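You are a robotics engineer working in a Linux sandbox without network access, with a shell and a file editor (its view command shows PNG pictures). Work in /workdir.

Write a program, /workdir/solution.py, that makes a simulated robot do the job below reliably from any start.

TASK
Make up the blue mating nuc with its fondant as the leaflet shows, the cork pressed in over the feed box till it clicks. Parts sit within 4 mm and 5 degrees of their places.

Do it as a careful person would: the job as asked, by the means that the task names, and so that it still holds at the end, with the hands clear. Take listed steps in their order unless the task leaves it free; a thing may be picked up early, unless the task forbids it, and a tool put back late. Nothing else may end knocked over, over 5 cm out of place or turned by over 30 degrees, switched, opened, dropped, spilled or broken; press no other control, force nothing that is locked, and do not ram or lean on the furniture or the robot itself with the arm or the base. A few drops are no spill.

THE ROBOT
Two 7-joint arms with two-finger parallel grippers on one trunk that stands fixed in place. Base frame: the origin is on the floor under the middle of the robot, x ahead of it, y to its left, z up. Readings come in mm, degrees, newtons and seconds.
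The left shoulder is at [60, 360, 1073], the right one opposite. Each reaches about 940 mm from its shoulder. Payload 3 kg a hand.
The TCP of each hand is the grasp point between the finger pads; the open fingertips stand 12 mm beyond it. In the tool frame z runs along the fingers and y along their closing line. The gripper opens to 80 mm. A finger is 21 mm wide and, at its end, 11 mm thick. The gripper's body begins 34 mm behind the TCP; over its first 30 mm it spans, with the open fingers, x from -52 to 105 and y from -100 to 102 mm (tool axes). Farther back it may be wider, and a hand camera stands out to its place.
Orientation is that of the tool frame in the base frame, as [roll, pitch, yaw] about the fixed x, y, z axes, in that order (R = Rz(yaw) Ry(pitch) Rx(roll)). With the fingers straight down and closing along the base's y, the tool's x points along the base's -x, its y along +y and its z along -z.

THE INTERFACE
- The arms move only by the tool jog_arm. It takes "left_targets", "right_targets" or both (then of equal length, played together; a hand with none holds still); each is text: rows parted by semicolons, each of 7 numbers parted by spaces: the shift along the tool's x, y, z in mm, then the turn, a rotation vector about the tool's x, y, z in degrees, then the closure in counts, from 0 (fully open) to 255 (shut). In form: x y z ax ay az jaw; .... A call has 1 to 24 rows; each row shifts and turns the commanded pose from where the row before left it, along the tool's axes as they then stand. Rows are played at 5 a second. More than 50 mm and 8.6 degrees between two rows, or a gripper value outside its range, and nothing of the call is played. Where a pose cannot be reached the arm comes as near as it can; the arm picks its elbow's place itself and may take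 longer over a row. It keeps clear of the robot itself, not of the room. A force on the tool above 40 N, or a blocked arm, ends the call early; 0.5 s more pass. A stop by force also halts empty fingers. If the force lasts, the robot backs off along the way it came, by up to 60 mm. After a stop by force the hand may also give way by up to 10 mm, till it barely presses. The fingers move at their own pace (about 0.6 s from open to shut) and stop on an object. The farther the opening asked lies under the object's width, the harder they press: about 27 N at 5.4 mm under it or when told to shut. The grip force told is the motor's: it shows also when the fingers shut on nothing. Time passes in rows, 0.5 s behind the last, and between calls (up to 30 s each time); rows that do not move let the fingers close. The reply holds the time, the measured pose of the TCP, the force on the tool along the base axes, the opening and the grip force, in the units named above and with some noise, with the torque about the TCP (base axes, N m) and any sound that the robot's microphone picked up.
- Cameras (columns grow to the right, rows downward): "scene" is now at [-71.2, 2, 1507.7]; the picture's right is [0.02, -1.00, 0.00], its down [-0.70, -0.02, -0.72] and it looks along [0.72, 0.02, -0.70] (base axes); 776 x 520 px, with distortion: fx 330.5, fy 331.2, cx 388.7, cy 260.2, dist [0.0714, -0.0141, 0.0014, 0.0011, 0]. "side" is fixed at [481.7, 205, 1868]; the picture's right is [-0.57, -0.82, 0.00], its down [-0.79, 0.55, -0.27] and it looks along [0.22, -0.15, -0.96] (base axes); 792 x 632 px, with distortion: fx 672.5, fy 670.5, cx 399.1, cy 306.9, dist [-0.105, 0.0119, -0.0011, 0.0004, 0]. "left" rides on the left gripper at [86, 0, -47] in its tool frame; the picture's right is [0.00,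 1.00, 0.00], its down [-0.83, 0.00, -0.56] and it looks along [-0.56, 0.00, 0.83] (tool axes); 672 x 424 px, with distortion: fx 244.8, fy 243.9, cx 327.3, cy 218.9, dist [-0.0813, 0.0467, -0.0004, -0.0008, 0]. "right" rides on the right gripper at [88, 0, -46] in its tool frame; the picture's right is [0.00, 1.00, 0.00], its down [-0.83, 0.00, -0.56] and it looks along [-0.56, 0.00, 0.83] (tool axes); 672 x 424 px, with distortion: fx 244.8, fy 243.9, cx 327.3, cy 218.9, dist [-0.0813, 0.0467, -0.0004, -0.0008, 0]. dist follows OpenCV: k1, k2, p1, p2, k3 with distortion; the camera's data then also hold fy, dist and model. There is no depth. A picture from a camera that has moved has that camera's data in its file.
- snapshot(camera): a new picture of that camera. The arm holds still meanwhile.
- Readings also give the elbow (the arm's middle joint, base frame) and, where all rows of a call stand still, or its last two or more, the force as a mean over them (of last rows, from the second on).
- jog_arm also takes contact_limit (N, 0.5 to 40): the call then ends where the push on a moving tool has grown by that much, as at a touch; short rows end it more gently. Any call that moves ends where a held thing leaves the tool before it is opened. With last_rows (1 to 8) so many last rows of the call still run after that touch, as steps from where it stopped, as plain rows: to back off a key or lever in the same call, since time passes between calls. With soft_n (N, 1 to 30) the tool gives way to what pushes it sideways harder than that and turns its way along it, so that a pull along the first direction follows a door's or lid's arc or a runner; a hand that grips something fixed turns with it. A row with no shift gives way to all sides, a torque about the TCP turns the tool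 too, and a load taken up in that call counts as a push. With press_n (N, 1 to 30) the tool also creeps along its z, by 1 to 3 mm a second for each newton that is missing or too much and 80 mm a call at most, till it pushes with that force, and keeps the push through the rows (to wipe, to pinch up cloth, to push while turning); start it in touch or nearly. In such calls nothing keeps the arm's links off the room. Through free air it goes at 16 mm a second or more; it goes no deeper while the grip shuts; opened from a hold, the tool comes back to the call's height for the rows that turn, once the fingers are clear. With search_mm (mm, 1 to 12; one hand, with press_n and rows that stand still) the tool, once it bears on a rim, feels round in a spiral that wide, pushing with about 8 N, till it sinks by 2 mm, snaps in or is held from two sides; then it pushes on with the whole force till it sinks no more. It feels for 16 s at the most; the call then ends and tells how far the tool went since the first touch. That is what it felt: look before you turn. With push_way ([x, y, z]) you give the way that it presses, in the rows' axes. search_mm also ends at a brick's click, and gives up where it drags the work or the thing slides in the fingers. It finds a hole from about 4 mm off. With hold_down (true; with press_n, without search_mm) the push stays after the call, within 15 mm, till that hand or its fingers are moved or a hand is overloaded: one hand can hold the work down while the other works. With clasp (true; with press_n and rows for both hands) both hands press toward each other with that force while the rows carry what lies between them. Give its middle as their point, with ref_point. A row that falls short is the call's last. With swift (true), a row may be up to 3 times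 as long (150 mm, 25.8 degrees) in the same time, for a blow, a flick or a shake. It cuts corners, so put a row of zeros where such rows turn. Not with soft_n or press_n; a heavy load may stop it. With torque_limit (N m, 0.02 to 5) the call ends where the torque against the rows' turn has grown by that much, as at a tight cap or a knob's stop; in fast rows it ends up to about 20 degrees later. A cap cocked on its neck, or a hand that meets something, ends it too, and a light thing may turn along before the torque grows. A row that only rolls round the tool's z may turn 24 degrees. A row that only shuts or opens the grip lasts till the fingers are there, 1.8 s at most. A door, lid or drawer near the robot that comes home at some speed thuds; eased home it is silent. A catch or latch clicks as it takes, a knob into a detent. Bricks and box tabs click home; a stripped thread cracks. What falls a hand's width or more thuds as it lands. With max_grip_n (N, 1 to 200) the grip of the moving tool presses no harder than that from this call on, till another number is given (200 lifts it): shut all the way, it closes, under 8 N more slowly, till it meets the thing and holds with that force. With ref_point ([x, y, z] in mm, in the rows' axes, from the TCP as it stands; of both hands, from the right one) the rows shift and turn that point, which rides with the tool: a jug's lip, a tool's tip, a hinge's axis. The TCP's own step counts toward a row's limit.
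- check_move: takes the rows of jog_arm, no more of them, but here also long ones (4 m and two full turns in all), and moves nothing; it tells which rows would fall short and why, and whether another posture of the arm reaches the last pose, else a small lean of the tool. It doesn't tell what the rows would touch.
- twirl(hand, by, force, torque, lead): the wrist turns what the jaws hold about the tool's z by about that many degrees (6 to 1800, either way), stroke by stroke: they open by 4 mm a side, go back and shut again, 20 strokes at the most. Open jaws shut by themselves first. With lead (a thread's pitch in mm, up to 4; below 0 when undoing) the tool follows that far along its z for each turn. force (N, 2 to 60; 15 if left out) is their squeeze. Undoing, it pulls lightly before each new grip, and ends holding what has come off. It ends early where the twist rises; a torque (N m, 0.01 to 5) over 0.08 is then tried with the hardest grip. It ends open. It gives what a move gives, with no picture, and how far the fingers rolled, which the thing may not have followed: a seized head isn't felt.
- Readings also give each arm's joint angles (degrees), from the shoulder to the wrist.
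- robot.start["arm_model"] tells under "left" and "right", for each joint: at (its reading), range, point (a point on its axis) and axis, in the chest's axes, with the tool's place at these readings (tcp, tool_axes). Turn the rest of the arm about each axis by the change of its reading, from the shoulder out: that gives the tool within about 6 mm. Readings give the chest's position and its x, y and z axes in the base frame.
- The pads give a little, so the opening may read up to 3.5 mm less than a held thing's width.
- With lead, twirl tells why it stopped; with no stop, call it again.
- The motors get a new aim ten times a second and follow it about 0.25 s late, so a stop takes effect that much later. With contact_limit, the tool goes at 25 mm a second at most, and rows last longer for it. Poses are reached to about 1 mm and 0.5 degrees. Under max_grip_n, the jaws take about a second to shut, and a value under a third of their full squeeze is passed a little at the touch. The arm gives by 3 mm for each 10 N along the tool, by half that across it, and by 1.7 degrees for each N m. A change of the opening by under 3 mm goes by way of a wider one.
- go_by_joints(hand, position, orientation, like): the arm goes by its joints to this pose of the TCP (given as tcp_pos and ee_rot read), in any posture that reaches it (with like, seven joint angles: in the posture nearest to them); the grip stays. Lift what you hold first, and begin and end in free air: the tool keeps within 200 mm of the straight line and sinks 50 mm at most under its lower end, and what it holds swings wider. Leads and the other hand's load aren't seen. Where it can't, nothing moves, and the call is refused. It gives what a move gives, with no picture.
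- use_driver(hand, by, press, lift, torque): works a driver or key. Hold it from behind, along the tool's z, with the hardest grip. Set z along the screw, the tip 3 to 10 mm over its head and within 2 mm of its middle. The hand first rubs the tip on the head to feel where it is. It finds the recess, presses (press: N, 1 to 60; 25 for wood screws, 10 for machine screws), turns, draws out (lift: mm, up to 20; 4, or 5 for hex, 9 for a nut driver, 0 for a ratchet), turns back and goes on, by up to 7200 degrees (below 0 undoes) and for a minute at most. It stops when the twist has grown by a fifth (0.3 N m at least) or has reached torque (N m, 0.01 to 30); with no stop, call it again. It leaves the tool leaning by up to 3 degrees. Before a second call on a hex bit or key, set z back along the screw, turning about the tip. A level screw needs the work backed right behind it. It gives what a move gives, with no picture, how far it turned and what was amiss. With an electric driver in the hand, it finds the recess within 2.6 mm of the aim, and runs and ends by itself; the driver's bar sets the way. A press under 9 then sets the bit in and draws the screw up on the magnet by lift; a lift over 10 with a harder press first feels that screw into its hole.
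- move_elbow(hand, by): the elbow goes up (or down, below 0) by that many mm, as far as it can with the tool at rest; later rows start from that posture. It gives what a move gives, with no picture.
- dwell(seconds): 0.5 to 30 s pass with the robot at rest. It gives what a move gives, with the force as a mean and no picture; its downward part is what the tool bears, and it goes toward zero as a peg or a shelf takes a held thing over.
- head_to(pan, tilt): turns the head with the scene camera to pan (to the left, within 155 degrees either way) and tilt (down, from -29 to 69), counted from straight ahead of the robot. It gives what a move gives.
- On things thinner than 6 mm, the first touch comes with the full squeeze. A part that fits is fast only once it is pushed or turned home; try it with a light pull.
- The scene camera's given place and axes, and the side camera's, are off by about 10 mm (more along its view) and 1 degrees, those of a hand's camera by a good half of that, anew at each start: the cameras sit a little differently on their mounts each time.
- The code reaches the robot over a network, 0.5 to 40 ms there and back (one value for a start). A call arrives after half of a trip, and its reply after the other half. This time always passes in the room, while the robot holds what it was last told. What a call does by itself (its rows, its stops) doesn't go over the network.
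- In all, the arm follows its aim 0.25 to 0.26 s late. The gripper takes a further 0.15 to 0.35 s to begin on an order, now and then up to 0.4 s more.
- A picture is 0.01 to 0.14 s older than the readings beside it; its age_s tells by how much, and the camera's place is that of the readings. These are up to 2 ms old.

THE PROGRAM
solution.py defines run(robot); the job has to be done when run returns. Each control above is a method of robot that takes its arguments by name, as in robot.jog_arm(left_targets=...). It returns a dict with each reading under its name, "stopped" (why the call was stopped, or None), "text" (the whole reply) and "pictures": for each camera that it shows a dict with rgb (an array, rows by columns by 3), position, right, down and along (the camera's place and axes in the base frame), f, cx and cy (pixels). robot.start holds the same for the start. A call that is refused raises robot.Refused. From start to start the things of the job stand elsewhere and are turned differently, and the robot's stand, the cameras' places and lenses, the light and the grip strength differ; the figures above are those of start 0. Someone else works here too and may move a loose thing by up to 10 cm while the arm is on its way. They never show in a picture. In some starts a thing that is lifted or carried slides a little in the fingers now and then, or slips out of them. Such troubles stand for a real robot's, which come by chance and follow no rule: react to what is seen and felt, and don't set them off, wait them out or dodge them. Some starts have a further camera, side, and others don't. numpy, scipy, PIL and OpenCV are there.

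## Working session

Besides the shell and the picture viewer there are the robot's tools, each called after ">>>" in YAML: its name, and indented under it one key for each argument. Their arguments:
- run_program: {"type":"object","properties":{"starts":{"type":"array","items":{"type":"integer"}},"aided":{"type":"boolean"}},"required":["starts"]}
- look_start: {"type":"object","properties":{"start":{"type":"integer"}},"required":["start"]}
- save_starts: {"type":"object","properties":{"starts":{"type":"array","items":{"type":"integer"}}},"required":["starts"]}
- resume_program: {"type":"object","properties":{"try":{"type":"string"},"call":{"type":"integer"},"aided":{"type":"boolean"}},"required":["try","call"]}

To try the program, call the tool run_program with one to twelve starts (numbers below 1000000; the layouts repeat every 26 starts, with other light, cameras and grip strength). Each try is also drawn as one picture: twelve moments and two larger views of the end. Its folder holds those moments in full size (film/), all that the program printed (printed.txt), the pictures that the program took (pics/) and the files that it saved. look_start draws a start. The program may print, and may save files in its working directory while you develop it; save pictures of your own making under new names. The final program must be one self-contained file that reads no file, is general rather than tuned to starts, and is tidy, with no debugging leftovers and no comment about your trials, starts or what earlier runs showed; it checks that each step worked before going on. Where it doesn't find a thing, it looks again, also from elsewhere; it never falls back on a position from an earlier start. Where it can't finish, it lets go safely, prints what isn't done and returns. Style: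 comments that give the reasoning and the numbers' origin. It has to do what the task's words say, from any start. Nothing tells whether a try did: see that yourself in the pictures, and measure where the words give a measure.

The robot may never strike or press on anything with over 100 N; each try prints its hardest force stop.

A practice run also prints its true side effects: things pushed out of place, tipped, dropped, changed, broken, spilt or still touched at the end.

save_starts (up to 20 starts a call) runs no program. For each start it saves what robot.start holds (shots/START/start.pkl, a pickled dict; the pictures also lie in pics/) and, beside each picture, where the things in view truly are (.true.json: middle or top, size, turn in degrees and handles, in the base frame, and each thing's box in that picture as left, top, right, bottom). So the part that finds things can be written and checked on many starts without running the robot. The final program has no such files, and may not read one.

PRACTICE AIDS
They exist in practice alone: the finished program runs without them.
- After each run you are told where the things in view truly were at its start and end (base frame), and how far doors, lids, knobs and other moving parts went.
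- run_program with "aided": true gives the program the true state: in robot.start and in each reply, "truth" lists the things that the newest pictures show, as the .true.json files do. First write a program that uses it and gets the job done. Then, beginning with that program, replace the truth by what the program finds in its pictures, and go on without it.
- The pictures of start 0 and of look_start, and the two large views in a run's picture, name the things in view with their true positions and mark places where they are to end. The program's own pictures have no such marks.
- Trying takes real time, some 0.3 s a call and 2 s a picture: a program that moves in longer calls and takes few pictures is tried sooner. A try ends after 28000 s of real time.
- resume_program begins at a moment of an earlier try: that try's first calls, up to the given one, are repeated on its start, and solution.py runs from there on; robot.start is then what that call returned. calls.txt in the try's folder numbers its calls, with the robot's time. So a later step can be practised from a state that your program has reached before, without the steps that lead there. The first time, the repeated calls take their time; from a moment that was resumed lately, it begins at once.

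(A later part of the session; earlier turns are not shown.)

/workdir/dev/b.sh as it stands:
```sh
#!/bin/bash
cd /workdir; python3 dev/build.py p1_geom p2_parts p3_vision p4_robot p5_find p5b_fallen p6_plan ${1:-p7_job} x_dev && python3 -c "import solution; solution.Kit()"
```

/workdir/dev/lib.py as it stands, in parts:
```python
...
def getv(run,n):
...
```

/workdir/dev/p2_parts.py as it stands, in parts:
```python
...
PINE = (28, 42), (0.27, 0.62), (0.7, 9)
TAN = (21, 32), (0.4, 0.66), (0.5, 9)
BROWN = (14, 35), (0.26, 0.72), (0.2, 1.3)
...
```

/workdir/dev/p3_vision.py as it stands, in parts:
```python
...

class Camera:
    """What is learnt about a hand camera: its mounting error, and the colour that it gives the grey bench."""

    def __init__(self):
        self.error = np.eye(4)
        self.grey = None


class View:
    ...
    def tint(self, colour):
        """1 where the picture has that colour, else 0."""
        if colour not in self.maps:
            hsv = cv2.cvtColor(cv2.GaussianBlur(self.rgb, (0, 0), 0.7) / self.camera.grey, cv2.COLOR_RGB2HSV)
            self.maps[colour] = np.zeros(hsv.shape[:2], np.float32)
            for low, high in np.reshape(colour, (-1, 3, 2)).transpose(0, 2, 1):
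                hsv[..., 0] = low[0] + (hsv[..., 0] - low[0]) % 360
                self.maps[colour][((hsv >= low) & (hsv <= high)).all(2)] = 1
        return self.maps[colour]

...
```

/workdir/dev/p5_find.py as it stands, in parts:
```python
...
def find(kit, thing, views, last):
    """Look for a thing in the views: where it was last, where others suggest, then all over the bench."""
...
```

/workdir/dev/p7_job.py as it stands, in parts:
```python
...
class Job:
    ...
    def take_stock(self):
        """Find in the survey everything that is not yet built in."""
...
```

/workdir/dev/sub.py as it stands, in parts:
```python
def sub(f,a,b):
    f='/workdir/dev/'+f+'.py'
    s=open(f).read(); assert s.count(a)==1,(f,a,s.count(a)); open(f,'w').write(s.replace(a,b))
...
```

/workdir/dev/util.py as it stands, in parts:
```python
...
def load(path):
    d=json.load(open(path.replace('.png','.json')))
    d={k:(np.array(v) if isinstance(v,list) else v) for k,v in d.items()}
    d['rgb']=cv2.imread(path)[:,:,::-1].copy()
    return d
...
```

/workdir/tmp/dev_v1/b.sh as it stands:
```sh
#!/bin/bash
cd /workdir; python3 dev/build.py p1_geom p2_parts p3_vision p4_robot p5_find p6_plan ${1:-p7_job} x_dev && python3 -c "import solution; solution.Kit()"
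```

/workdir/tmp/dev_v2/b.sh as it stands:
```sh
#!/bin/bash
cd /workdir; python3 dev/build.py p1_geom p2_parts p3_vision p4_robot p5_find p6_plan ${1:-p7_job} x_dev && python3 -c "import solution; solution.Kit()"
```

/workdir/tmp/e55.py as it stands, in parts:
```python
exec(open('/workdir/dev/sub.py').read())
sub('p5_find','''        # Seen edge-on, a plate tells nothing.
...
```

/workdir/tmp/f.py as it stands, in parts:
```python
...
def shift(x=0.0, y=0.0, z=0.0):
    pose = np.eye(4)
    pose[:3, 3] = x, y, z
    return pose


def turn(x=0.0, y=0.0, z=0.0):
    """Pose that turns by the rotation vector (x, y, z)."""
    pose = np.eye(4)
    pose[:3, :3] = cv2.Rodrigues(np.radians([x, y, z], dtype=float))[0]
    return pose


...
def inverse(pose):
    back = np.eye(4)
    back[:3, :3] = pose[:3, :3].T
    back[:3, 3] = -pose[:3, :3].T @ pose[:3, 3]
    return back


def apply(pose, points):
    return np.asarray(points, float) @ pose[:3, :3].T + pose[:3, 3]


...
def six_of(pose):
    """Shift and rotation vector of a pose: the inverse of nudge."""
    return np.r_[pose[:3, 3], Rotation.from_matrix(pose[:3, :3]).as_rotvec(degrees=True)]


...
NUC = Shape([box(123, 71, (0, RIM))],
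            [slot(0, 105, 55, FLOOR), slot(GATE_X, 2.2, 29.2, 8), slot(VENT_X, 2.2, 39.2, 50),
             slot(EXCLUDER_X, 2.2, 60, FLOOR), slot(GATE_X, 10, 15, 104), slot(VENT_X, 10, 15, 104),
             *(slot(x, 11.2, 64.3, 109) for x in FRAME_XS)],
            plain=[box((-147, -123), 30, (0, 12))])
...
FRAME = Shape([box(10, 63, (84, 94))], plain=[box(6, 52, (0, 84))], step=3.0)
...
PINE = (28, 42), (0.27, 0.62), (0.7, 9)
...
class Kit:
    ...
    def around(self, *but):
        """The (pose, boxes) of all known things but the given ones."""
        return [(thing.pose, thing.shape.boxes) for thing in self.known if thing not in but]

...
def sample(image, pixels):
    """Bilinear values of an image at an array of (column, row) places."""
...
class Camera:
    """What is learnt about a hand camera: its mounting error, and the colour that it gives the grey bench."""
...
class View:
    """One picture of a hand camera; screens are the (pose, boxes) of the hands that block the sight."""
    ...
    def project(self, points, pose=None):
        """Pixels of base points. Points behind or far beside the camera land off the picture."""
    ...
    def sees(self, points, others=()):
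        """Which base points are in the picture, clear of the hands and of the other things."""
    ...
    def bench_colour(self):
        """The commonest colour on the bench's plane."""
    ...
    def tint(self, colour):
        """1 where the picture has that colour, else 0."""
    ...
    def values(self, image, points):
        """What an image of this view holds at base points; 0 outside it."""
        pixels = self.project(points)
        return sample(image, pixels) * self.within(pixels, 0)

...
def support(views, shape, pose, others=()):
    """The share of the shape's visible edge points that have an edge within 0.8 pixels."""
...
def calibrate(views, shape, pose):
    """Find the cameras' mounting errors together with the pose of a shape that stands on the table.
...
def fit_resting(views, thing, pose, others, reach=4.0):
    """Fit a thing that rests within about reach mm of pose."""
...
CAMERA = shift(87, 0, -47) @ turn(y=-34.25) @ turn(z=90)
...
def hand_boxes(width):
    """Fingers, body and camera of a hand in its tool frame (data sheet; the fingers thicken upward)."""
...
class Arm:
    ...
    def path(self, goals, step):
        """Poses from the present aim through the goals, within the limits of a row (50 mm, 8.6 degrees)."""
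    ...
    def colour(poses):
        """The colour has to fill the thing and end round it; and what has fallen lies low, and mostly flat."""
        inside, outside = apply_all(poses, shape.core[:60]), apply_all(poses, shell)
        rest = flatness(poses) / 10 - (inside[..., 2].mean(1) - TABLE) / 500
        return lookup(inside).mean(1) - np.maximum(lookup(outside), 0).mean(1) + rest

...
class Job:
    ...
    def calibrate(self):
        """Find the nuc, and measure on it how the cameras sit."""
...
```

View /workdir/tmp/a.png

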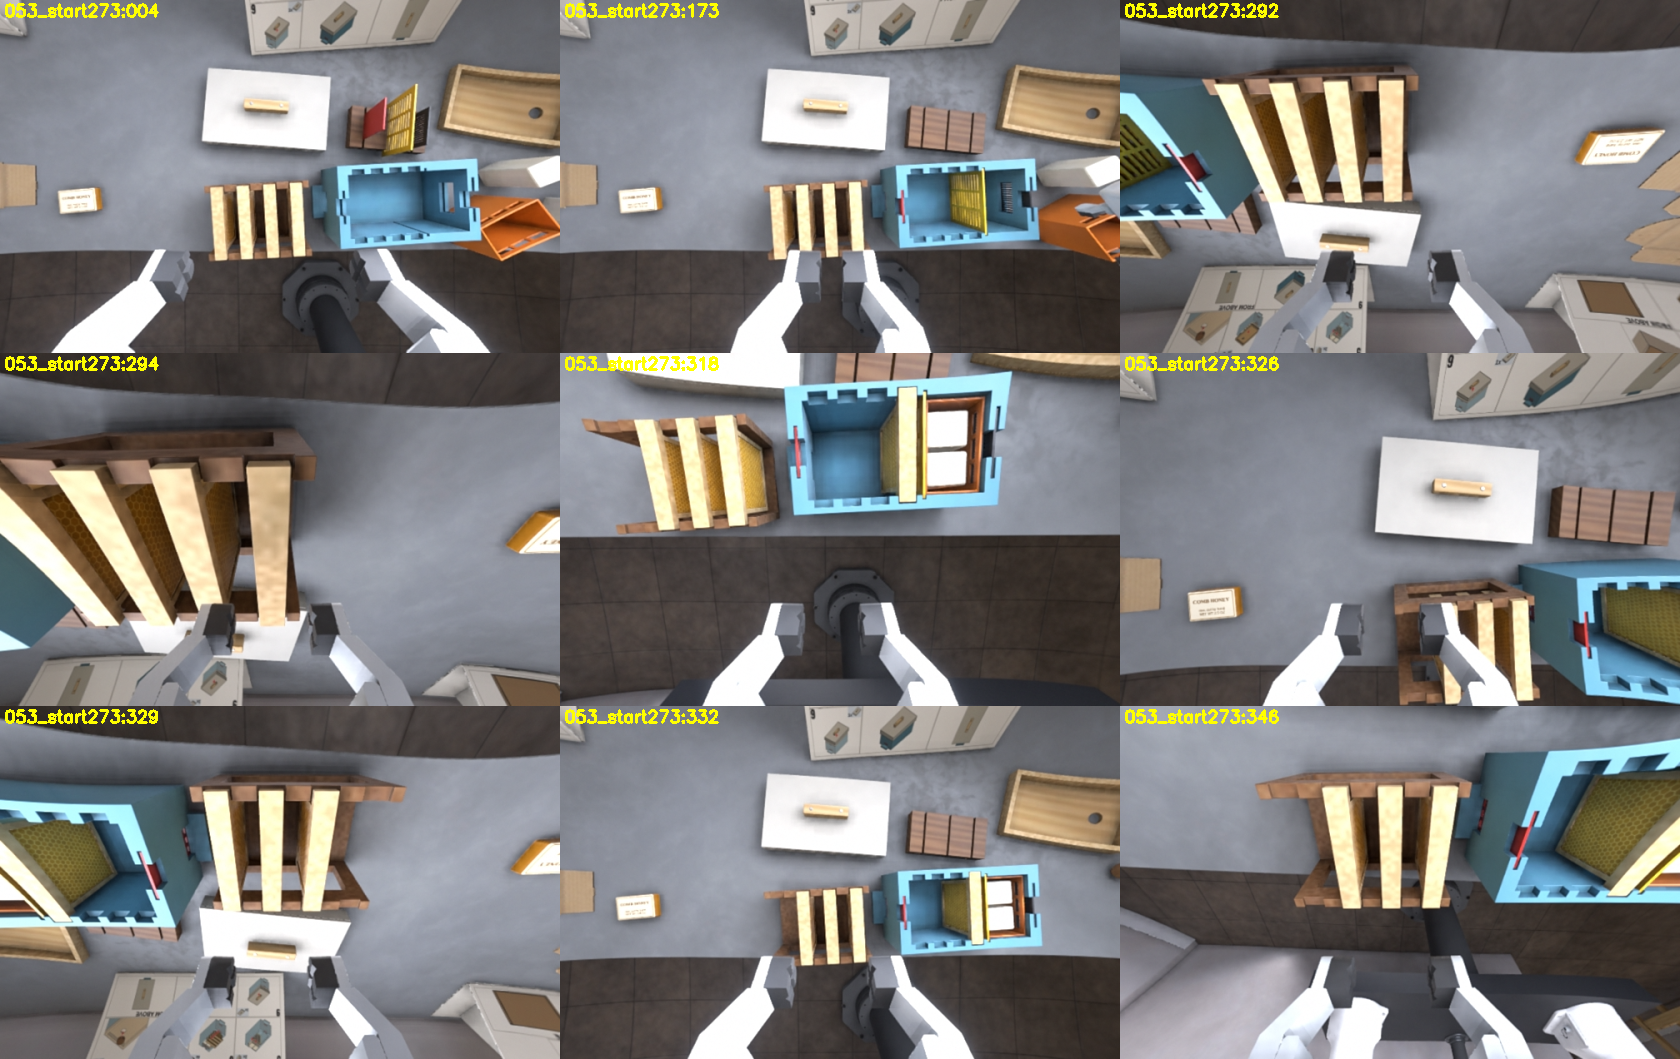

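```bash
cd /workdir && export OMP_NUM_THREADS=1 && cat dev/t_load.py && cat > tmp/replay.py <<'EOF'
# Rebuild views from a run's saved pictures (no dev pickles needed).
exec(open('/workdir/dev/lib.py').read())
import json
from PIL import Image
def load_view(run,n,cams,width=80):
    f=glob.glob(f'/workdir/runs/{run}/pics/{int(n):03d}_*.png')[0]; side=f[:-4].split('_')[-1]
    d=json.load(open(f[:-4]+'.json')); d['rgb']=np.array(Image.open(f).convert('RGB'))
    v=View(d,cams[side],[])
    v.screens=[(v.told@inverse(CAMERA),hand_boxes(width)[:9])]
    return v
def setup(run):
    cams={'left':Camera(),'right':Camera()}
    ns=sorted(int(os.path.basename(f)[:3]) for f in glob.glob(f'/workdir/runs/{run}/pics/*.png'))
    ns=[n for n in ns if n>0]
    survey=[load_view(run,n,cams) for n in ns[:2]]
    for v in survey: v.camera.grey=v.bench_colour()
    kit=Kit()
    for v in survey:
        pose,worth=find(kit,kit.nuc,[v],None)
        if worth>0.4: break
    close=[load_view(run,n,cams) for n in ns[2:8]]
    pose=calibrate(close,NUC,pose)
    pose=calibrate(close,NUC,max(pose,pose@turn(z=180),key=lambda way:support(close,NUC,way)))
    kit.nuc.pose=pose
    return cams,kit,survey,ns
EOF
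cat > tmp/a273.py <<'EOF'
import os
exec(open('/workdir/tmp/replay.py').read())
run='053_start273'
cams,kit,survey,ns=setup(run)
print({k:c.grey for k,c in cams.items()})
fr=kit.frames[0]
for y in (372,327,282,237):
    x={372:625,327:628,282:630,237:633}[y]
    pose=shift(x,y,764)@turn(z=-87)
    for n in (4,173,292,294,318,329,332,346):
        v=load_view(run,n,cams,40 if n>4 else 80)
        p=fit_resting([v],fr,pose,[],8)
        pts=apply(p,FRAME.core); s=v.sees(pts)
        if s.sum()<5: continue
        rgb=sample(cv2.GaussianBlur(v.rgb,(0,0),0.7),v.project(pts[s]))
        hsv=cv2.cvtColor((rgb/v.camera.grey)[None].astype(np.float32),cv2.COLOR_RGB2HSV)[0]
        print(y,n,six_of(p)[[0,1,5]].round(1),'rgb',np.median(rgb,0).round(),'hsv',np.percentile(hsv,[10,50,90],axis=0).T.round(2).tolist(),'tint',round(float(v.values(v.tint(PINE),pts[s]).mean()),2),'sup',round(support([v],FRAME,p),2))
EOF
python3 tmp/a273.py
```

```text
import sys,time;sys.path.insert(0,'dev')
from util import *
def loadviews(path):
    L=pickle.load(open(path,'rb'));V=[]
    for d in L:
        v=View.__new__(View);v.__dict__.update(d);v.rgb=v.rgb.astype(np.float32);v.maps={};V.append(v)
    return V
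def truepose(t):
    T=shift(t['centre'][0],t['centre'][1],t['foot_top_z'][0])@turn(z=t['yaw'])
    if t['name']=='mating nuc': T=T@shift(12)
    if t['size'][0]==3: T=T@shift(0,0,t['size'][2]/2)@turn(y=-2)@shift(0,0,-t['size'][2]/2)
    return T
{'left': array([130.99, 133.86, 142.5 ], dtype=float32), 'right': array([ 95.23, 102.66, 112.91], dtype=float32)}
372 4 [625.2 375.9 -87.1] rgb [254. 236. 184.] hsv [[40.06, 43.69, 47.71], [0.31, 0.34, 0.36], [1.93, 1.94, 1.95]] tint 0.26 sup 0.71
372 173 [628.  376.3 -87.1] rgb [254. 236. 184.] hsv [[39.83, 44.04, 48.36], [0.3, 0.33, 0.36], [1.93, 1.94, 1.95]] tint 0.29 sup 0.72
372 292 [625.6 373.5 -87.6] rgb [255. 228. 179.] hsv [[35.35, 39.29, 42.55], [0.32, 0.35, 0.39], [1.94, 1.95, 1.95]] tint 0.83 sup 0.98
372 294 [625.6 374.5 -87.6] rgb [232. 197. 154.] hsv [[33.87, 34.99, 36.4], [0.34, 0.38, 0.4], [1.58, 1.77, 1.94]] tint 1.0 sup 0.97
372 318 [623.9 363.6 -80.7] rgb [146. 146. 156.] hsv [[25.25, 225.52, 313.96], [0.0, 0.01, 0.49], [1.07, 1.12, 1.24]] tint 0.0 sup 0.21
372 329 [623.  369.1 -86.7] rgb [129. 124. 125.] hsv [[15.91, 24.98, 169.46], [0.01, 0.02, 0.58], [0.66, 0.98, 1.28]] tint 0.0 sup 0.4
372 332 [616.3 380.5 -86. ] rgb [111. 113. 118.] hsv [[18.43, 26.18, 31.28], [0.01, 0.02, 0.03], [0.75, 0.85, 0.92]] tint 0.0 sup 0.5
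372 346 [630.8 367.2 -90.5] rgb [118. 115. 115.] hsv [[19.38, 25.87, 55.6], [0.01, 0.02, 0.51], [0.8, 0.91, 1.17]] tint 0.0 sup 0.33
327 4 [627.2 330.8 -87.1] rgb [255. 251. 202.] hsv [[47.48, 52.41, 54.18], [0.23, 0.27, 0.31], [1.94, 1.94, 1.95]] tint 0.03 sup 0.92
327 173 [627.3 331.1 -87.2] rgb [254. 252. 204.] hsv [[49.17, 53.79, 54.64], [0.21, 0.26, 0.3], [1.93, 1.94, 1.95]] tint 0.0 sup 0.83
327 292 [627.8 328.6 -87.6] rgb [255. 252. 204.] hsv [[44.54, 52.31, 54.37], [0.22, 0.26, 0.31], [1.94, 1.95, 1.95]] tint 0.0 sup 0.75
327 294 [627.6 329.3 -87.7] rgb [255. 238. 195.] hsv [[36.52, 42.61, 49.46], [0.27, 0.3, 0.35], [1.91, 1.94, 1.95]] tint 0.45 sup 0.97
327 318 [628.1 330.2 -87.4] rgb [255. 251. 204.] hsv [[48.67, 51.92, 54.49], [0.22, 0.26, 0.31], [1.94, 1.94, 1.95]] tint 0.0 sup 0.82
327 329 [628.5 328.  -86.7] rgb [255. 255. 212.] hsv [[52.91, 54.39, 55.19], [0.2, 0.24, 0.27], [1.94, 1.94, 1.95]] tint 0.0 sup 0.57
327 332 [627.3 330.9 -87.1] rgb [255. 253. 204.] hsv [[48.4, 53.62, 54.43], [0.23, 0.26, 0.31], [1.94, 1.94, 1.95]] tint 0.0 sup 0.94
327 346 [627.2 327.7 -87.7] rgb [254. 245. 195.] hsv [[43.76, 48.84, 54.56], [0.26, 0.3, 0.33], [1.94, 1.94, 1.95]] tint 0.05 sup 0.79
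282 4 [629.4 285.2 -87.1] rgb [254. 245. 193.] hsv [[43.25, 49.12, 53.58], [0.26, 0.3, 0.34], [1.93, 1.94, 1.95]] tint 0.09 sup 1.0
282 173 [629.4 285.6 -87.1] rgb [254. 246. 195.] hsv [[44.71, 49.47, 53.83], [0.26, 0.3, 0.33], [1.93, 1.94, 1.95]] tint 0.07 sup 0.98
282 292 [629.6 283.3 -87.7] rgb [255. 253. 204.] hsv [[46.59, 52.7, 54.26], [0.23, 0.27, 0.3], [1.94, 1.95, 1.95]] tint 0.0 sup 0.93
282 294 [629.7 283.9 -87.7] rgb [244. 230. 188.] hsv [[38.89, 43.93, 53.63], [0.22, 0.29, 0.33], [1.71, 1.86, 1.95]] tint 0.35 sup 0.92
282 318 [630.6 284.5 -87.5] rgb [255. 253. 202.] hsv [[49.99, 53.55, 54.63], [0.23, 0.27, 0.31], [1.94, 1.94, 1.95]] tint 0.0 sup 0.88
282 329 [630.6 283.7 -87.6] rgb [255. 254. 208.] hsv [[52.34, 54.14, 54.8], [0.22, 0.25, 0.29], [1.94, 1.94, 1.95]] tint 0.0 sup 0.94
282 332 [629.5 285.4 -87.2] rgb [254. 250. 198.] hsv [[46.03, 51.82, 54.44], [0.25, 0.29, 0.32], [1.93, 1.94, 1.95]] tint 0.0 sup 1.0
282 346 [629.5 282.7 -87.6] rgb [255. 246. 194.] hsv [[43.03, 48.9, 54.23], [0.27, 0.3, 0.34], [1.94, 1.95, 1.95]] tint 0.05 sup 1.0
237 4 [631.8 240.4 -87.3] rgb [255. 254. 210.] hsv [[49.66, 54.02, 54.38], [0.22, 0.24, 0.29], [1.93, 1.95, 1.95]] tint 0.0 sup 1.0
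237 173 [634.6 240.8 -87.3] rgb [255. 254. 211.] hsv [[52.47, 53.74, 54.34], [0.2, 0.24, 0.26], [1.94, 1.94, 1.95]] tint 0.0 sup 0.91
237 292 [631.5 238.  -87.7] rgb [254. 253. 220.] hsv [[50.25, 51.67, 53.85], [0.18, 0.2, 0.23], [1.92, 1.94, 1.95]] tint 0.0 sup 0.92
237 294 [633.3 237.9 -87.9] rgb [135.  99.  64.] hsv [[29.68, 30.66, 52.31], [0.11, 0.54, 0.59], [0.94, 1.03, 1.95]] tint 0.53 sup 0.93
237 318 [632.7 239.  -87.4] rgb [255. 255. 217.] hsv [[52.24, 53.73, 54.51], [0.16, 0.21, 0.26], [1.94, 1.95, 1.95]] tint 0.0 sup 0.85
237 329 [632.4 238.8 -87.6] rgb [255. 255. 225.] hsv [[51.94, 53.1, 54.03], [0.16, 0.19, 0.23], [1.94, 1.94, 1.95]] tint 0.0 sup 0.78
237 332 [631.9 240.5 -87.2] rgb [255. 255. 215.] hsv [[52.35, 53.85, 54.55], [0.19, 0.23, 0.27], [1.94, 1.94, 1.95]] tint 0.0 sup 1.0
237 346 [631.1 237.8 -87.6] rgb [255. 254. 208.] hsv [[49.53, 54.05, 54.66], [0.22, 0.25, 0.3], [1.94, 1.95, 1.95]] tint 0.0 sup 0.69
```

```bash
cd /workdir && export OMP_NUM_THREADS=1 && nproc && cat tmp/t_stock.py && cat > tmp/greys.py <<'EOF'
exec(open('/workdir/dev/lib.py').read())
import os
seen={}
for f in sorted(glob.glob('runs/0[2-5]*_start*/v001_stock.pkl')+glob.glob('runs/0[2-5]*_start*/v01_stock.pkl')):
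    run=f.split('/')[1]
    if int(run[:3])<=20: continue
    D=pickle.load(open(f,'rb'))[0]
    seen[run.split('start')[1]]=(run,[d['camera']['grey'] for d in D])
G=np.array([g for r,gs in seen.values() for g in gs])
print(len(seen),'starts; red percentiles',np.percentile(G[:,0],[0,1,5,25,50,75,90,95,99,100]).round())
print('green',np.percentile(G[:,1],[0,1,5,25,50,75,90,95,99,100]).round())
print('blue',np.percentile(G[:,2],[0,1,5,25,50,75,90,95,99,100]).round())
top=sorted(seen.values(),key=lambda s:-max(g[0] for g in s[1]))
for r,gs in top[:12]+top[-4:]: print(r,np.round(gs).tolist())
pickle.dump([r for r,g in top],open('tmp/by_grey.pkl','wb'))
EOF
python3 tmp/greys.py
```

```text
1
exec(open('dev/lib.py').read())
exec(open('dev/t_plan.py').read().split('class Rb')[0].split('\n',2)[2])
exec(open('dev/p7_job.py').read()); show=log
for r in sys.argv[1:]:
    r=r.split('/')[-1]
    try: V,kit,th=getv(r,1)
    except IndexError: continue
    T=truekit(int(r.split('start')[1])%26); out=[]; t0=time.time()
    for t in kit.things[1:]: t.pose=t.base=None
    job=Job.__new__(Job); job.kit=kit; job.survey=V; job.take_stock()
    for t in kit.things:
        if t.pose is None: out.append(t.name+' NONE'); continue
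        d=min((six_of(inverse(u.pose@shift(*t.shape.middle))@t.nearest_twin(t.pose,u.pose)@shift(*t.shape.middle)) for u in T.things if u.name==t.name),key=lambda d:norm(d[:2]))
        if norm(d[:2])>4.5 or (abs(d[5])>4 and t is not kit.cork) or (t.holder and t.base is not t.holder): out.append('%s %s'%(t.name,d[[0,1,5]].round().astype(int)))
    print(r[-3:],'%.0fs'%(time.time()-t0),'; '.join(out))
130 starts; red percentiles [ 44.  53.  61.  72.  79.  87.  99. 109. 125. 202.]
green [ 47.  51.  60.  72.  78.  86.  98. 105. 125. 198.]
blue [ 51.  53.  63.  75.  81.  89. 101. 108. 132. 200.]
034_start156 [[202.0, 198.0, 200.0], [94.0, 93.0, 99.0]]
037_start178 [[126.0, 126.0, 129.0], [91.0, 89.0, 88.0]]
021_start135 [[125.0, 124.0, 128.0], [103.0, 99.0, 99.0]]
042_start229 [[125.0, 117.0, 118.0], [99.0, 97.0, 99.0]]
052_start253 [[91.0, 89.0, 91.0], [120.0, 120.0, 125.0]]
041_start213 [[119.0, 123.0, 135.0], [97.0, 96.0, 99.0]]
037_start183 [[114.0, 113.0, 119.0], [116.0, 109.0, 107.0]]
046_start204 [[103.0, 100.0, 102.0], [116.0, 114.0, 117.0]]
035_start136 [[113.0, 110.0, 113.0], [100.0, 98.0, 101.0]]
021_start137 [[112.0, 108.0, 113.0], [85.0, 82.0, 82.0]]
052_start259 [[80.0, 76.0, 75.0], [110.0, 101.0, 101.0]]
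037_start189 [[76.0, 78.0, 88.0], [109.0, 107.0, 107.0]]
051_start250 [[65.0, 69.0, 76.0], [56.0, 59.0, 64.0]]
036_start169 [[64.0, 64.0, 68.0], [47.0, 48.0, 51.0]]
021_start134 [[61.0, 59.0, 62.0], [58.0, 57.0, 62.0]]
052_start249 [[52.0, 51.0, 53.0], [57.0, 55.0, 57.0]]
```

```bash
cd /workdir && export OMP_NUM_THREADS=1 && cat > tmp/t_expo.py <<'EOF'
exec(open('/workdir/dev/lib.py').read())
import collections,copy
def exposed(v,level):
    w=copy.copy(v); w.maps={}; w.camera=copy.copy(v.camera)
    k=1 if level is None else level/v.camera.grey[0]
    w.rgb=np.clip(v.rgb*k,0,255).round().astype(np.float32); w.camera.grey=(v.camera.grey*k).astype(np.float32)
    return w
if __name__=='__main__':
    runs=[r for r in pickle.load(open('tmp/by_grey.pkl','rb')) if int(r[:3])>=40][8:]
    R=collections.defaultdict(list)
    for r in runs[:30]:
        for f in sorted(glob.glob(f'runs/{r}/v*_*.pkl')):
            n,tag=f.split('/v')[-1][:-4].split('_')
            if not (n=='001' or tag=='take'): continue
            V,kit,th=getv(r,n)
            things=kit.known if tag=='stock' else [th]
            for t in things:
                if t.pose is None or t.astray is not None: continue
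                core=apply(t.pose,t.shape.core); S=[v.sees(core,kit.around(t)) for v in V]
                if sum(s.sum() for s in S)<len(core)/4: continue
                R[tag,t.name].append([])
                for lv in (None,120,135,150):
                    W=[exposed(v,lv) for v in V] if tag!='stock' or t is things[0] or lv not in C else C[lv]
                    if tag=='stock':
                        if t is things[0] and lv is None: C={}
                        C[lv]=W
                    R[tag,t.name][-1].append(np.concatenate([w.values(w.tint(t.colour),core)[s] for w,s in zip(W,S)]).mean())
    for k,a in sorted(R.items()):
        a=np.array(a); print('%-6s %-15s'%k,len(a),'median',(100*np.median(a,0)).astype(int),'10%',(100*np.percentile(a,10,axis=0)).astype(int),'min',(100*a.min(0)).astype(int))
EOF
time python3 tmp/t_expo.py
```

```text
Still running in the background as job /tmp/bash_jobs.1000/2cf6aacda0be (pid 11865).
```

```bash
cat /tmp/bash_jobs.1000/2cf6aacda0be/stdout /tmp/bash_jobs.1000/2cf6aacda0be/stderr
```

```text
stock  comb frame      120 median [100  99  27   0] 10% [100   0   0   0] min [100   0   0   0]
stock  cork            30 median [99 99 99 99] 10% [97 97 97 97] min [86 86 86 86]
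stock  entrance gate   30 median [96 96 96 96] 10% [92 92 92 92] min [86 86 86 86]
stock  feed box        30 median [86 85 84 83] 10% [79 79 74 73] min [74 74 65 52]
stock  fondant block   60 median [99 98 98 97] 10% [91 90 89 49] min [76 77 43  0]
stock  frame stand     30 median [85 85 85 84] 10% [70 71 69 71] min [44 44 44 44]
stock  inner cover     30 median [100 100  99  90] 10% [99 99 99 78] min [99 99 94 76]
stock  nuc             30 median [99 99 99 91] 10% [98 91 74 66] min [97 82 71 61]
stock  queen excluder  30 median [97 98 97 97] 10% [95 95 94 91] min [92 92 92 88]
stock  roof            30 median [90 90 90 87] 10% [85 85 85 73] min [81 82 82 32]
stock  slotted block   30 median [95 95 95 95] 10% [93 93 93 93] min [89 89 89 89]
stock  vent screen     30 median [90 90 90 90] 10% [83 83 83 83] min [77 77 77 77]
take   comb frame      240 median [100 100  98  50] 10% [100  22   0   0] min [100   0   0   0]
take   cork            64 median [100 100 100 100] 10% [97 97 97 97] min [0 0 0 0]
take   entrance gate   62 median [95 95 95 95] 10% [66 69 65 66] min [18 18 19 18]
take   feed box        64 median [95 95 94 94] 10% [81 79 77 74] min [59 56 52 51]
take   fondant block   120 median [100 100 100  99] 10% [98 95 86 66] min [46 27 22 11]
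take   inner cover     82 median [98 97 95 86] 10% [95 92 65 50] min [60 32 20 15]
take   queen excluder  120 median [96 95 93 88] 10% [76 76 74 63] min [46 46 42  8]
take   roof            68 median [96 96 96 96] 10% [93 93 93 92] min [86 86 86 79]
take   vent screen     60 median [88 88 88 88] 10% [47 48 46 48] min [5 5 5 5]

real	11m30.314s
user	11m16.581s
sys	0m3.748s
```

```bash
cd /workdir && export OMP_NUM_THREADS=1 && python3 - <<'EOF'
exec(open('/workdir/dev/sub.py').read())
print(open('/workdir/dev/sub.py').read())
sub('p2_parts.py','''TAN = (21, 32)''','''GLARING_PINE = (33, 90), (0.13, 0.45), (0.7, 9)  # a bright camera cuts off its red, which leaves it yellower and paler
TAN = (21, 32)''')
sub('p3_vision.py','''            hsv = cv2.cvtColor(cv2.GaussianBlur(self.rgb, (0, 0), 0.7) / self.camera.grey, cv2.COLOR_RGB2HSV)
            self.maps[colour] = np.zeros(hsv.shape[:2], np.float32)
            for low, high in np.reshape(colour, (-1, 3, 2)).transpose(0, 2, 1):
                hsv[..., 0] = low[0] + (hsv[..., 0] - low[0]) % 360
                self.maps[colour][((hsv >= low) & (hsv <= high)).all(2)] = 1
''','''            smooth = cv2.GaussianBlur(self.rgb, (0, 0), 0.7)
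            hsv = cv2.cvtColor(smooth / self.camera.grey, cv2.COLOR_RGB2HSV)
            marked = in_ranges(hsv, colour)
            if colour[:3] == PINE:
                # Red is at the sensor's 255, give or take the grain; on something white, blue would be there too.
                marked |= in_ranges(hsv, GLARING_PINE) & (smooth[..., 0] > 248) & (smooth[..., 2] < 245)
            self.maps[colour] = marked.astype(np.float32)
''')
sub('p3_vision.py','''class Camera:
''','''def in_ranges(hsv, colour):
    """Which pixels lie in one of the colour's sets of ranges."""
    marked = np.zeros(hsv.shape[:2], bool)
    for low, high in np.reshape(colour, (-1, 3, 2)).transpose(0, 2, 1):
        hsv[..., 0] = low[0] + (hsv[..., 0] - low[0]) % 360
        marked |= ((hsv >= low) & (hsv <= high)).all(2)
    return marked


class Camera:
''')
EOF
python3 tmp/a273.py | awk '{print $1,$2,$(NF-2),$NF}' | tr '\n' ';'
cat > tmp/t_expo2.py <<'EOF'
__name__='x'
exec(open('/workdir/tmp/t_expo.py').read())
runs=[r for r in pickle.load(open('tmp/by_grey.pkl','rb')) if int(r[:3])>=40][8:]
R=collections.defaultdict(list)
for r in runs[:26]:
    V,kit,th=getv(r,1)
    C={lv:[exposed(v,lv) for v in V] for lv in (None,105,120,135,150)}
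    for t in kit.known:
        core=apply(t.pose,t.shape.core); S=[v.sees(core,kit.around(t)) for v in V]
        if sum(s.sum() for s in S)<len(core)/4: continue
        R[t.name].append([np.concatenate([w.values(w.tint(PINE),core)[s] for w,s in zip(W,S)]).mean() for W in C.values()])
print()
for k,a in sorted(R.items()):
    a=np.array(a); print('%-15s'%k,len(a),'pine share: median',(100*np.median(a,0)).astype(int),'min',(100*a.min(0)).astype(int),'max',(100*a.max(0)).astype(int))
EOF
time python3 tmp/t_expo2.py
```

```text
def sub(f,a,b):
    f='/workdir/dev/'+f+'.py'
    s=open(f).read(); assert s.count(a)==1,(f,a,s.count(a)); open(f,'w').write(s.replace(a,b))
def cut(f,a,b,new):
    """replace from the start of a up to (not including) b"""
    f='/workdir/dev/'+f+'.py'
    s=open(f).read(); assert s.count(a)==1,(f,a,s.count(a)); i=s.index(a); j=s.index(b,i+1) if b else len(s); open(f,'w').write(s[:i]+new+s[j:])

{'left': array([130.99, 102.66, dtype=float32)};372 4 0.26 0.71;372 173 0.29 0.72;372 292 0.83 0.98;372 294 1.0 0.97;372 318 0.0 0.21;372 329 0.0 0.4;372 332 0.0 0.5;372 346 0.0 0.33;327 4 0.03 0.92;327 173 0.0 0.83;327 292 0.0 0.75;327 294 0.45 0.97;327 318 0.0 0.82;327 329 0.0 0.57;327 332 0.0 0.94;327 346 0.05 0.79;282 4 0.09 1.0;282 173 0.07 0.98;282 292 0.0 0.93;282 294 0.35 0.92;282 318 0.0 0.88;282 329 0.0 0.94;282 332 0.0 1.0;282 346 0.05 1.0;237 4 0.0 1.0;237 173 0.0 0.91;237 292 0.0 0.92;237 294 0.53 0.93;237 318 0.0 0.85;237 329 0.0 0.78;237 332 0.0 1.0;237 346 0.0 0.69;
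comb frame      104 pine share: median [100 100 100  36   0] min [100   7   0   0   0] max [100 100 100 100  90]
cork            26 pine share: median [11 13 12 13 12] min [0 0 0 0 0] max [38 40 40 41 40]
entrance gate   26 pine share: median [0 0 0 0 0] min [0 0 0 0 0] max [0 0 0 0 0]
feed box        26 pine share: median [0 0 0 0 0] min [0 0 0 0 0] max [ 0  0  3 15 24]
fondant block   52 pine share: median [0 0 0 0 0] min [0 0 0 0 0] max [5 5 5 4 6]
frame stand     26 pine share: median [12 13 12 12 12] min [6 6 3 3 3] max [44 44 43 42 44]
inner cover     26 pine share: median [100 100 100  99  89] min [99 99 99 94 76] max [100 100 100 100  98]
nuc             26 pine share: median [0 0 0 0 0] min [0 0 0 0 0] max [0 0 0 0 0]
queen excluder  26 pine share: median [1 1 1 1 1] min [0 0 0 0 0] max [18 17 18 18 18]
roof            26 pine share: median [3 3 3 3 2] min [2 2 1 0 0] max [5 5 5 5 3]
slotted block   26 pine share: median [0 0 0 0 0] min [0 0 0 0 0] max [4 4 6 4 4]
vent screen     26 pine share: median [0 0 0 0 0] min [0 0 0 0 0] max [8 7 6 3 4]Traceback (most recent call last):
  File "<stdin>", line 3, in <module>
  File "<string>", line 3, in sub
FileNotFoundError: [Errno 2] No such file or directory: '/workdir/dev/p2_parts.py.py'

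real	0m21.932s
user	0m21.284s
sys	0m0.469s
```

```bash
cd /workdir && export OMP_NUM_THREADS=1 && python3 - <<'EOF'
exec(open('/workdir/dev/sub.py').read())
sub('p2_parts','''TAN = (21, 32)''','''GLARING_PINE = (33, 90), (0.13, 0.45), (0.7, 9)  # a bright camera cuts off its red, which leaves it yellower and paler
TAN = (21, 32)''')
sub('p3_vision','''            hsv = cv2.cvtColor(cv2.GaussianBlur(self.rgb, (0, 0), 0.7) / self.camera.grey, cv2.COLOR_RGB2HSV)
            self.maps[colour] = np.zeros(hsv.shape[:2], np.float32)
            for low, high in np.reshape(colour, (-1, 3, 2)).transpose(0, 2, 1):
                hsv[..., 0] = low[0] + (hsv[..., 0] - low[0]) % 360
                self.maps[colour][((hsv >= low) & (hsv <= high)).all(2)] = 1
''','''            smooth = cv2.GaussianBlur(self.rgb, (0, 0), 0.7)
            hsv = cv2.cvtColor(smooth / self.camera.grey, cv2.COLOR_RGB2HSV)
            marked = in_ranges(hsv, colour)
            if colour[:3] == PINE:
                # Red is at the sensor's 255, give or take the grain; on something white, blue would be there too.
                marked |= in_ranges(hsv, GLARING_PINE) & (smooth[..., 0] > 248) & (smooth[..., 2] < 245)
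            self.maps[colour] = marked.astype(np.float32)
''')
sub('p3_vision','''class Camera:
''','''def in_ranges(hsv, colour):
    """Which pixels lie in one of the colour's sets of ranges."""
    marked = np.zeros(hsv.shape[:2], bool)
    for low, high in np.reshape(colour, (-1, 3, 2)).transpose(0, 2, 1):
        hsv[..., 0] = low[0] + (hsv[..., 0] - low[0]) % 360
        marked |= ((hsv >= low) & (hsv <= high)).all(2)
    return marked


class Camera:
''')
EOF
python3 tmp/a273.py | awk '{print $1,$2,$(NF-2),$NF}' | tr '\n' ';'; python3 tmp/t_expo2.py; grep -n "cvtColor\|\.tint(" dev/p*.py
```

```text
{'left': array([130.99, 102.66, dtype=float32)};372 4 1.0 0.71;372 173 0.99 0.72;372 292 1.0 0.98;372 294 1.0 0.97;372 318 0.0 0.21;372 329 0.0 0.4;372 332 0.0 0.5;372 346 0.0 0.33;327 4 1.0 0.92;327 173 0.91 0.83;327 292 1.0 0.75;327 294 1.0 0.97;327 318 1.0 0.82;327 329 1.0 0.57;327 332 1.0 0.94;327 346 1.0 0.79;282 4 1.0 1.0;282 173 1.0 0.98;282 292 1.0 0.93;282 294 0.88 0.92;282 318 1.0 0.88;282 329 1.0 0.94;282 332 1.0 1.0;282 346 1.0 1.0;237 4 1.0 1.0;237 173 0.99 0.91;237 292 0.9 0.92;237 294 0.76 0.93;237 318 1.0 0.85;237 329 1.0 0.78;237 332 1.0 1.0;237 346 1.0 0.69;
comb frame      104 pine share: median [100 100 100 100  99] min [100  99  77  16   0] max [100 100 100 100 100]
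cork            26 pine share: median [11 13 12 13 12] min [0 0 0 0 0] max [38 40 40 41 40]
entrance gate   26 pine share: median [0 0 0 0 0] min [0 0 0 0 0] max [0 0 0 0 0]
feed box        26 pine share: median [0 0 0 0 0] min [0 0 0 0 0] max [ 0  0  3 15 24]
fondant block   52 pine share: median [0 0 0 0 0] min [0 0 0 0 0] max [ 5  5  7  5 18]
frame stand     26 pine share: median [12 13 12 12 12] min [6 6 3 5 5] max [44 44 43 42 44]
inner cover     26 pine share: median [100 100 100 100  98] min [99 99 99 99 96] max [100 100 100 100  99]
nuc             26 pine share: median [0 0 0 0 0] min [0 0 0 0 0] max [0 0 0 0 0]
queen excluder  26 pine share: median [1 1 1 1 1] min [0 0 0 0 0] max [18 17 18 18 18]
roof            26 pine share: median [3 3 3 3 4] min [2 2 2 0 1] max [5 5 5 6 6]
slotted block   26 pine share: median [0 0 0 0 0] min [0 0 0 0 0] max [4 4 6 4 4]
vent screen     26 pine share: median [0 0 0 0 0] min [0 0 0 0 0] max [8 7 6 3 4]
dev/p3_vision.py:103:            hsv = cv2.cvtColor(smooth / self.camera.grey, cv2.COLOR_RGB2HSV)
dev/p3_vision.py:272:    return np.concatenate([view.values(view.tint(colour), points)[view.sees(points, others)] for view in views])
dev/p5_find.py:72:        poses = proposals(view, view.without(view.tint(thing.colour), alike), thing, rest, 7)
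dev/p5_find.py:113:    own, bare = (view.values(view.tint(colour), core).sum() for colour in (thing.colour, GREY))
dev/p5b_fallen.py:23:        tint = cv2.morphologyEx(view.tint(thing.colour), cv2.MORPH_CLOSE, np.ones((5, 5)))  # fills the plates' slits
dev/p5b_fallen.py:79:        grains = [(view, view.grain(blur) + directions(view.tint(thing.colour), blur) / 2) for view in views]
```

```bash
cd /workdir && export OMP_NUM_THREADS=1 && cat > tmp/t_expo3.py <<'EOF'
__name__='x'
exec(open('/workdir/tmp/t_expo.py').read())
runs=[r for r in pickle.load(open('tmp/by_grey.pkl','rb')) if int(r[:3])>=40][8:]
for r in runs[:40]:
    V,kit,th=getv(r,1)
    for lv in (120,135):
      for w in [exposed(v,lv) for v in V]:
        for t in kit.frames:
            if t.pose is None: continue
            core=apply(t.pose,t.shape.core); s=w.sees(core,kit.around(t))
            if s.sum()<len(core)/2: continue
            sh=w.values(w.tint(PINE),core)[s].mean()
            if sh<0.7:
                rgb=sample(cv2.GaussianBlur(w.rgb,(0,0),0.7),w.project(core[s]))
                hsv=cv2.cvtColor((rgb/w.camera.grey)[None].astype(np.float32),cv2.COLOR_RGB2HSV)[0]
                print(r,lv,w.camera.grey.round(),round(float(sh),2),np.median(rgb,0).round(),np.median(hsv,0).round(2).tolist()); break
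EOF
python3 tmp/t_expo3.py
cat > tmp/a273b.py <<'EOF'
import os
exec(open('/workdir/tmp/replay.py').read())
exec(open('dev/p7_job.py').read()); show=log
cams,kit,survey,ns=setup('053_start273')
job=Job.__new__(Job); job.kit=kit; job.survey=survey; job.take_stock()
for t in kit.things: print(t.name, None if t.pose is None else six_of(t.pose)[[0,1,5]].round(1), t.base and t.base.name)
EOF
python3 tmp/a273b.py
```

```text
041_start215 135 [135. 139. 147.] 0.68 [255. 255. 234.] [49.65999984741211, 0.15000000596046448, 1.8899999856948853]
051_start242 135 [135. 146. 162.] 0.54 [251. 248. 232.] [36.65999984741211, 0.23000000417232513, 1.8600000143051147]
051_start242 135 [135. 141. 150.] 0.56 [255. 255. 241.] [41.7400016784668, 0.15000000596046448, 1.8899999856948853]
042_start232 135 [135. 137. 142.] 0.68 [255. 255. 222.] [54.65999984741211, 0.17000000178813934, 1.8899999856948853]
052_start255 135 [135. 133. 140.] 0.16 [255. 255. 246.] [71.66000366210938, 0.07999999821186066, 1.9199999570846558]
041_start220 135 [135. 131. 139.] 0.57 [255. 255. 231.] [71.62000274658203, 0.14000000059604645, 1.940000057220459]
040_start192 135 [135. 129. 130.] 0.39 [255. 255. 229.] [85.63999938964844, 0.10999999940395355, 1.9800000190734863]
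nuc [657.5  48.3 -87. ] None
roof [850.4 296.3  84.8] None
inner cover [ 863.7 -239.7 -102.5] None
comb frame [631.8 240.4  92.8] frame stand
comb frame [629.4 285.3  92.9] frame stand
comb frame [627.2 330.8  92.9] frame stand
comb frame [625.2 375.9  92.9] frame stand
frame stand [628.2 308.6  92.9] None
feed box [ 606.7 -156.1   30.3] None
queen excluder [810.2  30.3  86.8] slotted block
entrance gate [812.8  85.1  86.5] slotted block
slotted block [811.   30.4  87.1] None
vent screen [810.7 -25.2  86.7] slotted block
fondant block [ 630.  -343.4  161.8] None
fondant block [ 711.1 -218.2  114.9] None
cork [ 729.5 -354.5    0. ] None
```

```bash
cd /workdir && bash dev/b.sh && wc -l solution.py && cat dev/tr.sh && cat tmp/meas38.py | head -40
```

```text
2245 solution.py
#!/bin/bash
for f in /workdir/runs/$1_*/log.txt; do o=$(grep "TROUBLE\|HEARD\|fallen\|taker\|untwist\|short\|unsure\|relay\|Traceback" $f | grep -v "heard: \(a \)\?\(click\|snap\)" | sed 's/array//g; s/  */ /g' | cut -c1-130 | head -${2:-14}); [ -n "$o" ] && echo "== $f" && echo "$o"; done; date
import numpy as np
# end poses as reported: nuc | 4 frames | gate | excluder | vent | feed box | fondants | cover | roof | cork  (x,y,z,yaw)
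D={
190:"659 -172 800 -79|645 -97 812 101;652 -130 812 101;657 -163 812 101;664 -195 812 101|638 -72 803 101|668 -216 805 101|683 -295 824 101|674 -252 802 101|698 -247 799 101;652 -256 799 -79|661 -184 870 -79|662 -184 880 101|674 -253 869 0",
191:"659 92 800 -90|660 134 812 90;660 166 812 90;659 100 812 90;659 68 812 -89|659 194 803 90|658 48 805 90|659 -35 824 -90|660 9 802 90|636 11 799 90;683 11 799 90|659 79 870 -90|658 80 880 -90|658 9 869 0",
192:"655 114 800 -92|657 157 812 -92;655 123 812 -92;657 189 812 -92;653 91 812 88|658 216 803 88|654 71 805 88|649 -12 824 -92|651 32 802 -92|675 33 799 -92|655 103 870 -92|653 101 880 -92|653 33 869 0",
193:"629 -66 800 -88|631 -89 812 -88;628 -58 812 92;626 9 812 -88;627 -25 812 92|626 35 803 -88|631 -111 805 -88|634 -192 824 92|632 -148 802 -87|655 -146 799 92;609 -149 799 -88|630 -78 870 -88|629 -80 880 -88|633 -148 869 0",
194:"641 37 800 -88|637 111 812 -88;642 13 812 93;641 46 812 92;640 79 812 92|636 138 803 93|643 -8 805 -88|647 -90 824 92|644 -45 802 93|668 -43 799 92;619 -46 799 93|642 25 870 -88|642 23 880 -87|645 -45 869 0",
195:"659 56 800 -87|655 131 812 -87;657 99 812 93;660 32 812 93;658 65 812 93|654 158 803 -87|661 13 805 -87|666 -70 824 -87|663 -24 802 93|687 -24 799 93;639 -25 799 -86|660 44 870 -87|660 44 880 -87|664 -26 869 0",
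196:"635 -72 800 -88|635 -97 812 92;634 -63 812 92;633 -30 812 92;632 2 812 92|632 29 803 -88|636 -116 805 -88|638 -198 824 -88|637 -153 802 -88|612 -155 799 92;661 -153 799 -88|634 -84 870 -89|633 -83 880 92|635 -154 869 0",
197:"646 90 800 -89|646 99 812 -89;644 131 812 -88;645 165 812 -88;647 66 812 91|643 192 803 -89|647 47 805 91|648 -36 824 -89|648 8 802 91|672 10 799 91;624 9 799 -89|646 79 870 -89|646 78 880 -89|648 9 869 0",
198:"649 66 800 -89|649 75 812 91;649 107 812 91;647 141 812 -90;649 42 812 91|649 168 803 91|651 23 805 -89|651 -60 824 91|651 -15 802 91|627 -14 799 91;673 -15 799 91|650 54 870 -89|650 54 880 -89|651 -16 869 0",
199:"628 28 800 -80|615 101 812 -79;620 68 812 -80;627 36 812 100;633 4 812 101|610 128 803 100|636 -16 805 -80|651 -96 824 -80|644 -52 802 -80|665 -47 799 -79;620 -57 799 -80|630 16 870 -80|630 15 880 -80|642 -53 869 0",
200:"660 33 800 -87|657 109 812 93;662 9 812 93;661 43 812 93;658 75 812 92|655 136 803 -87|663 -11 805 -87|666 -93 824 -87|665 -48 802 93|689 -46 799 -87;641 -50 799 92|661 21 870 -87|661 21 880 -87|665 -49 869 0",
201:"660 53 800 -88|658 129 812 -87;658 96 812 -88;661 62 812 92;662 29 812 -88|656 156 803 -88|661 10 805 -88|667 -72 824 -88|663 -28 802 -88|641 -29 799 92;688 -26 799 92|661 41 870 -88|660 40 880 -88|664 -29 869 0"}
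names='frame gate excluder vent feedbox fondant cover roof cork'.split()
seats=[[(x,0,812) for x in(-87,-54,-21,12)],[(-114,0,803)],[(32.2,0,805)],[(114,0,824)],[(69.7,0,802)],[(69.7,y,799) for y in(-23.5,23.5)],[(0,0,870)],[(0,0,880)],[(70,0,869)]]
for s,t in D.items():
    g=[[np.array(p.split(),float) for p in q.split(';')] for q in t.split('|')]
    n=g[0][0];a=np.radians(n[3]);R=np.array([[np.cos(a),-np.sin(a)],[np.sin(a),np.cos(a)]]);o=n[:2]+R@[12,0]
    out=[];ang=0
    for nm,ps,ss in zip(names,g[1:],seats):
        d=[min(np.linalg.norm(np.r_[R.T@(p[:2]-o),p[2]]-q) for q in ss) for p in ps]
        if nm!='cork': ang=max(ang,*[abs((p[3]-n[3]+90)%180-90) for p in ps])
        out.append(f'{nm} {max(d):.1f}')
    print(s,' '.join(out),'| worst turn',ang)
```

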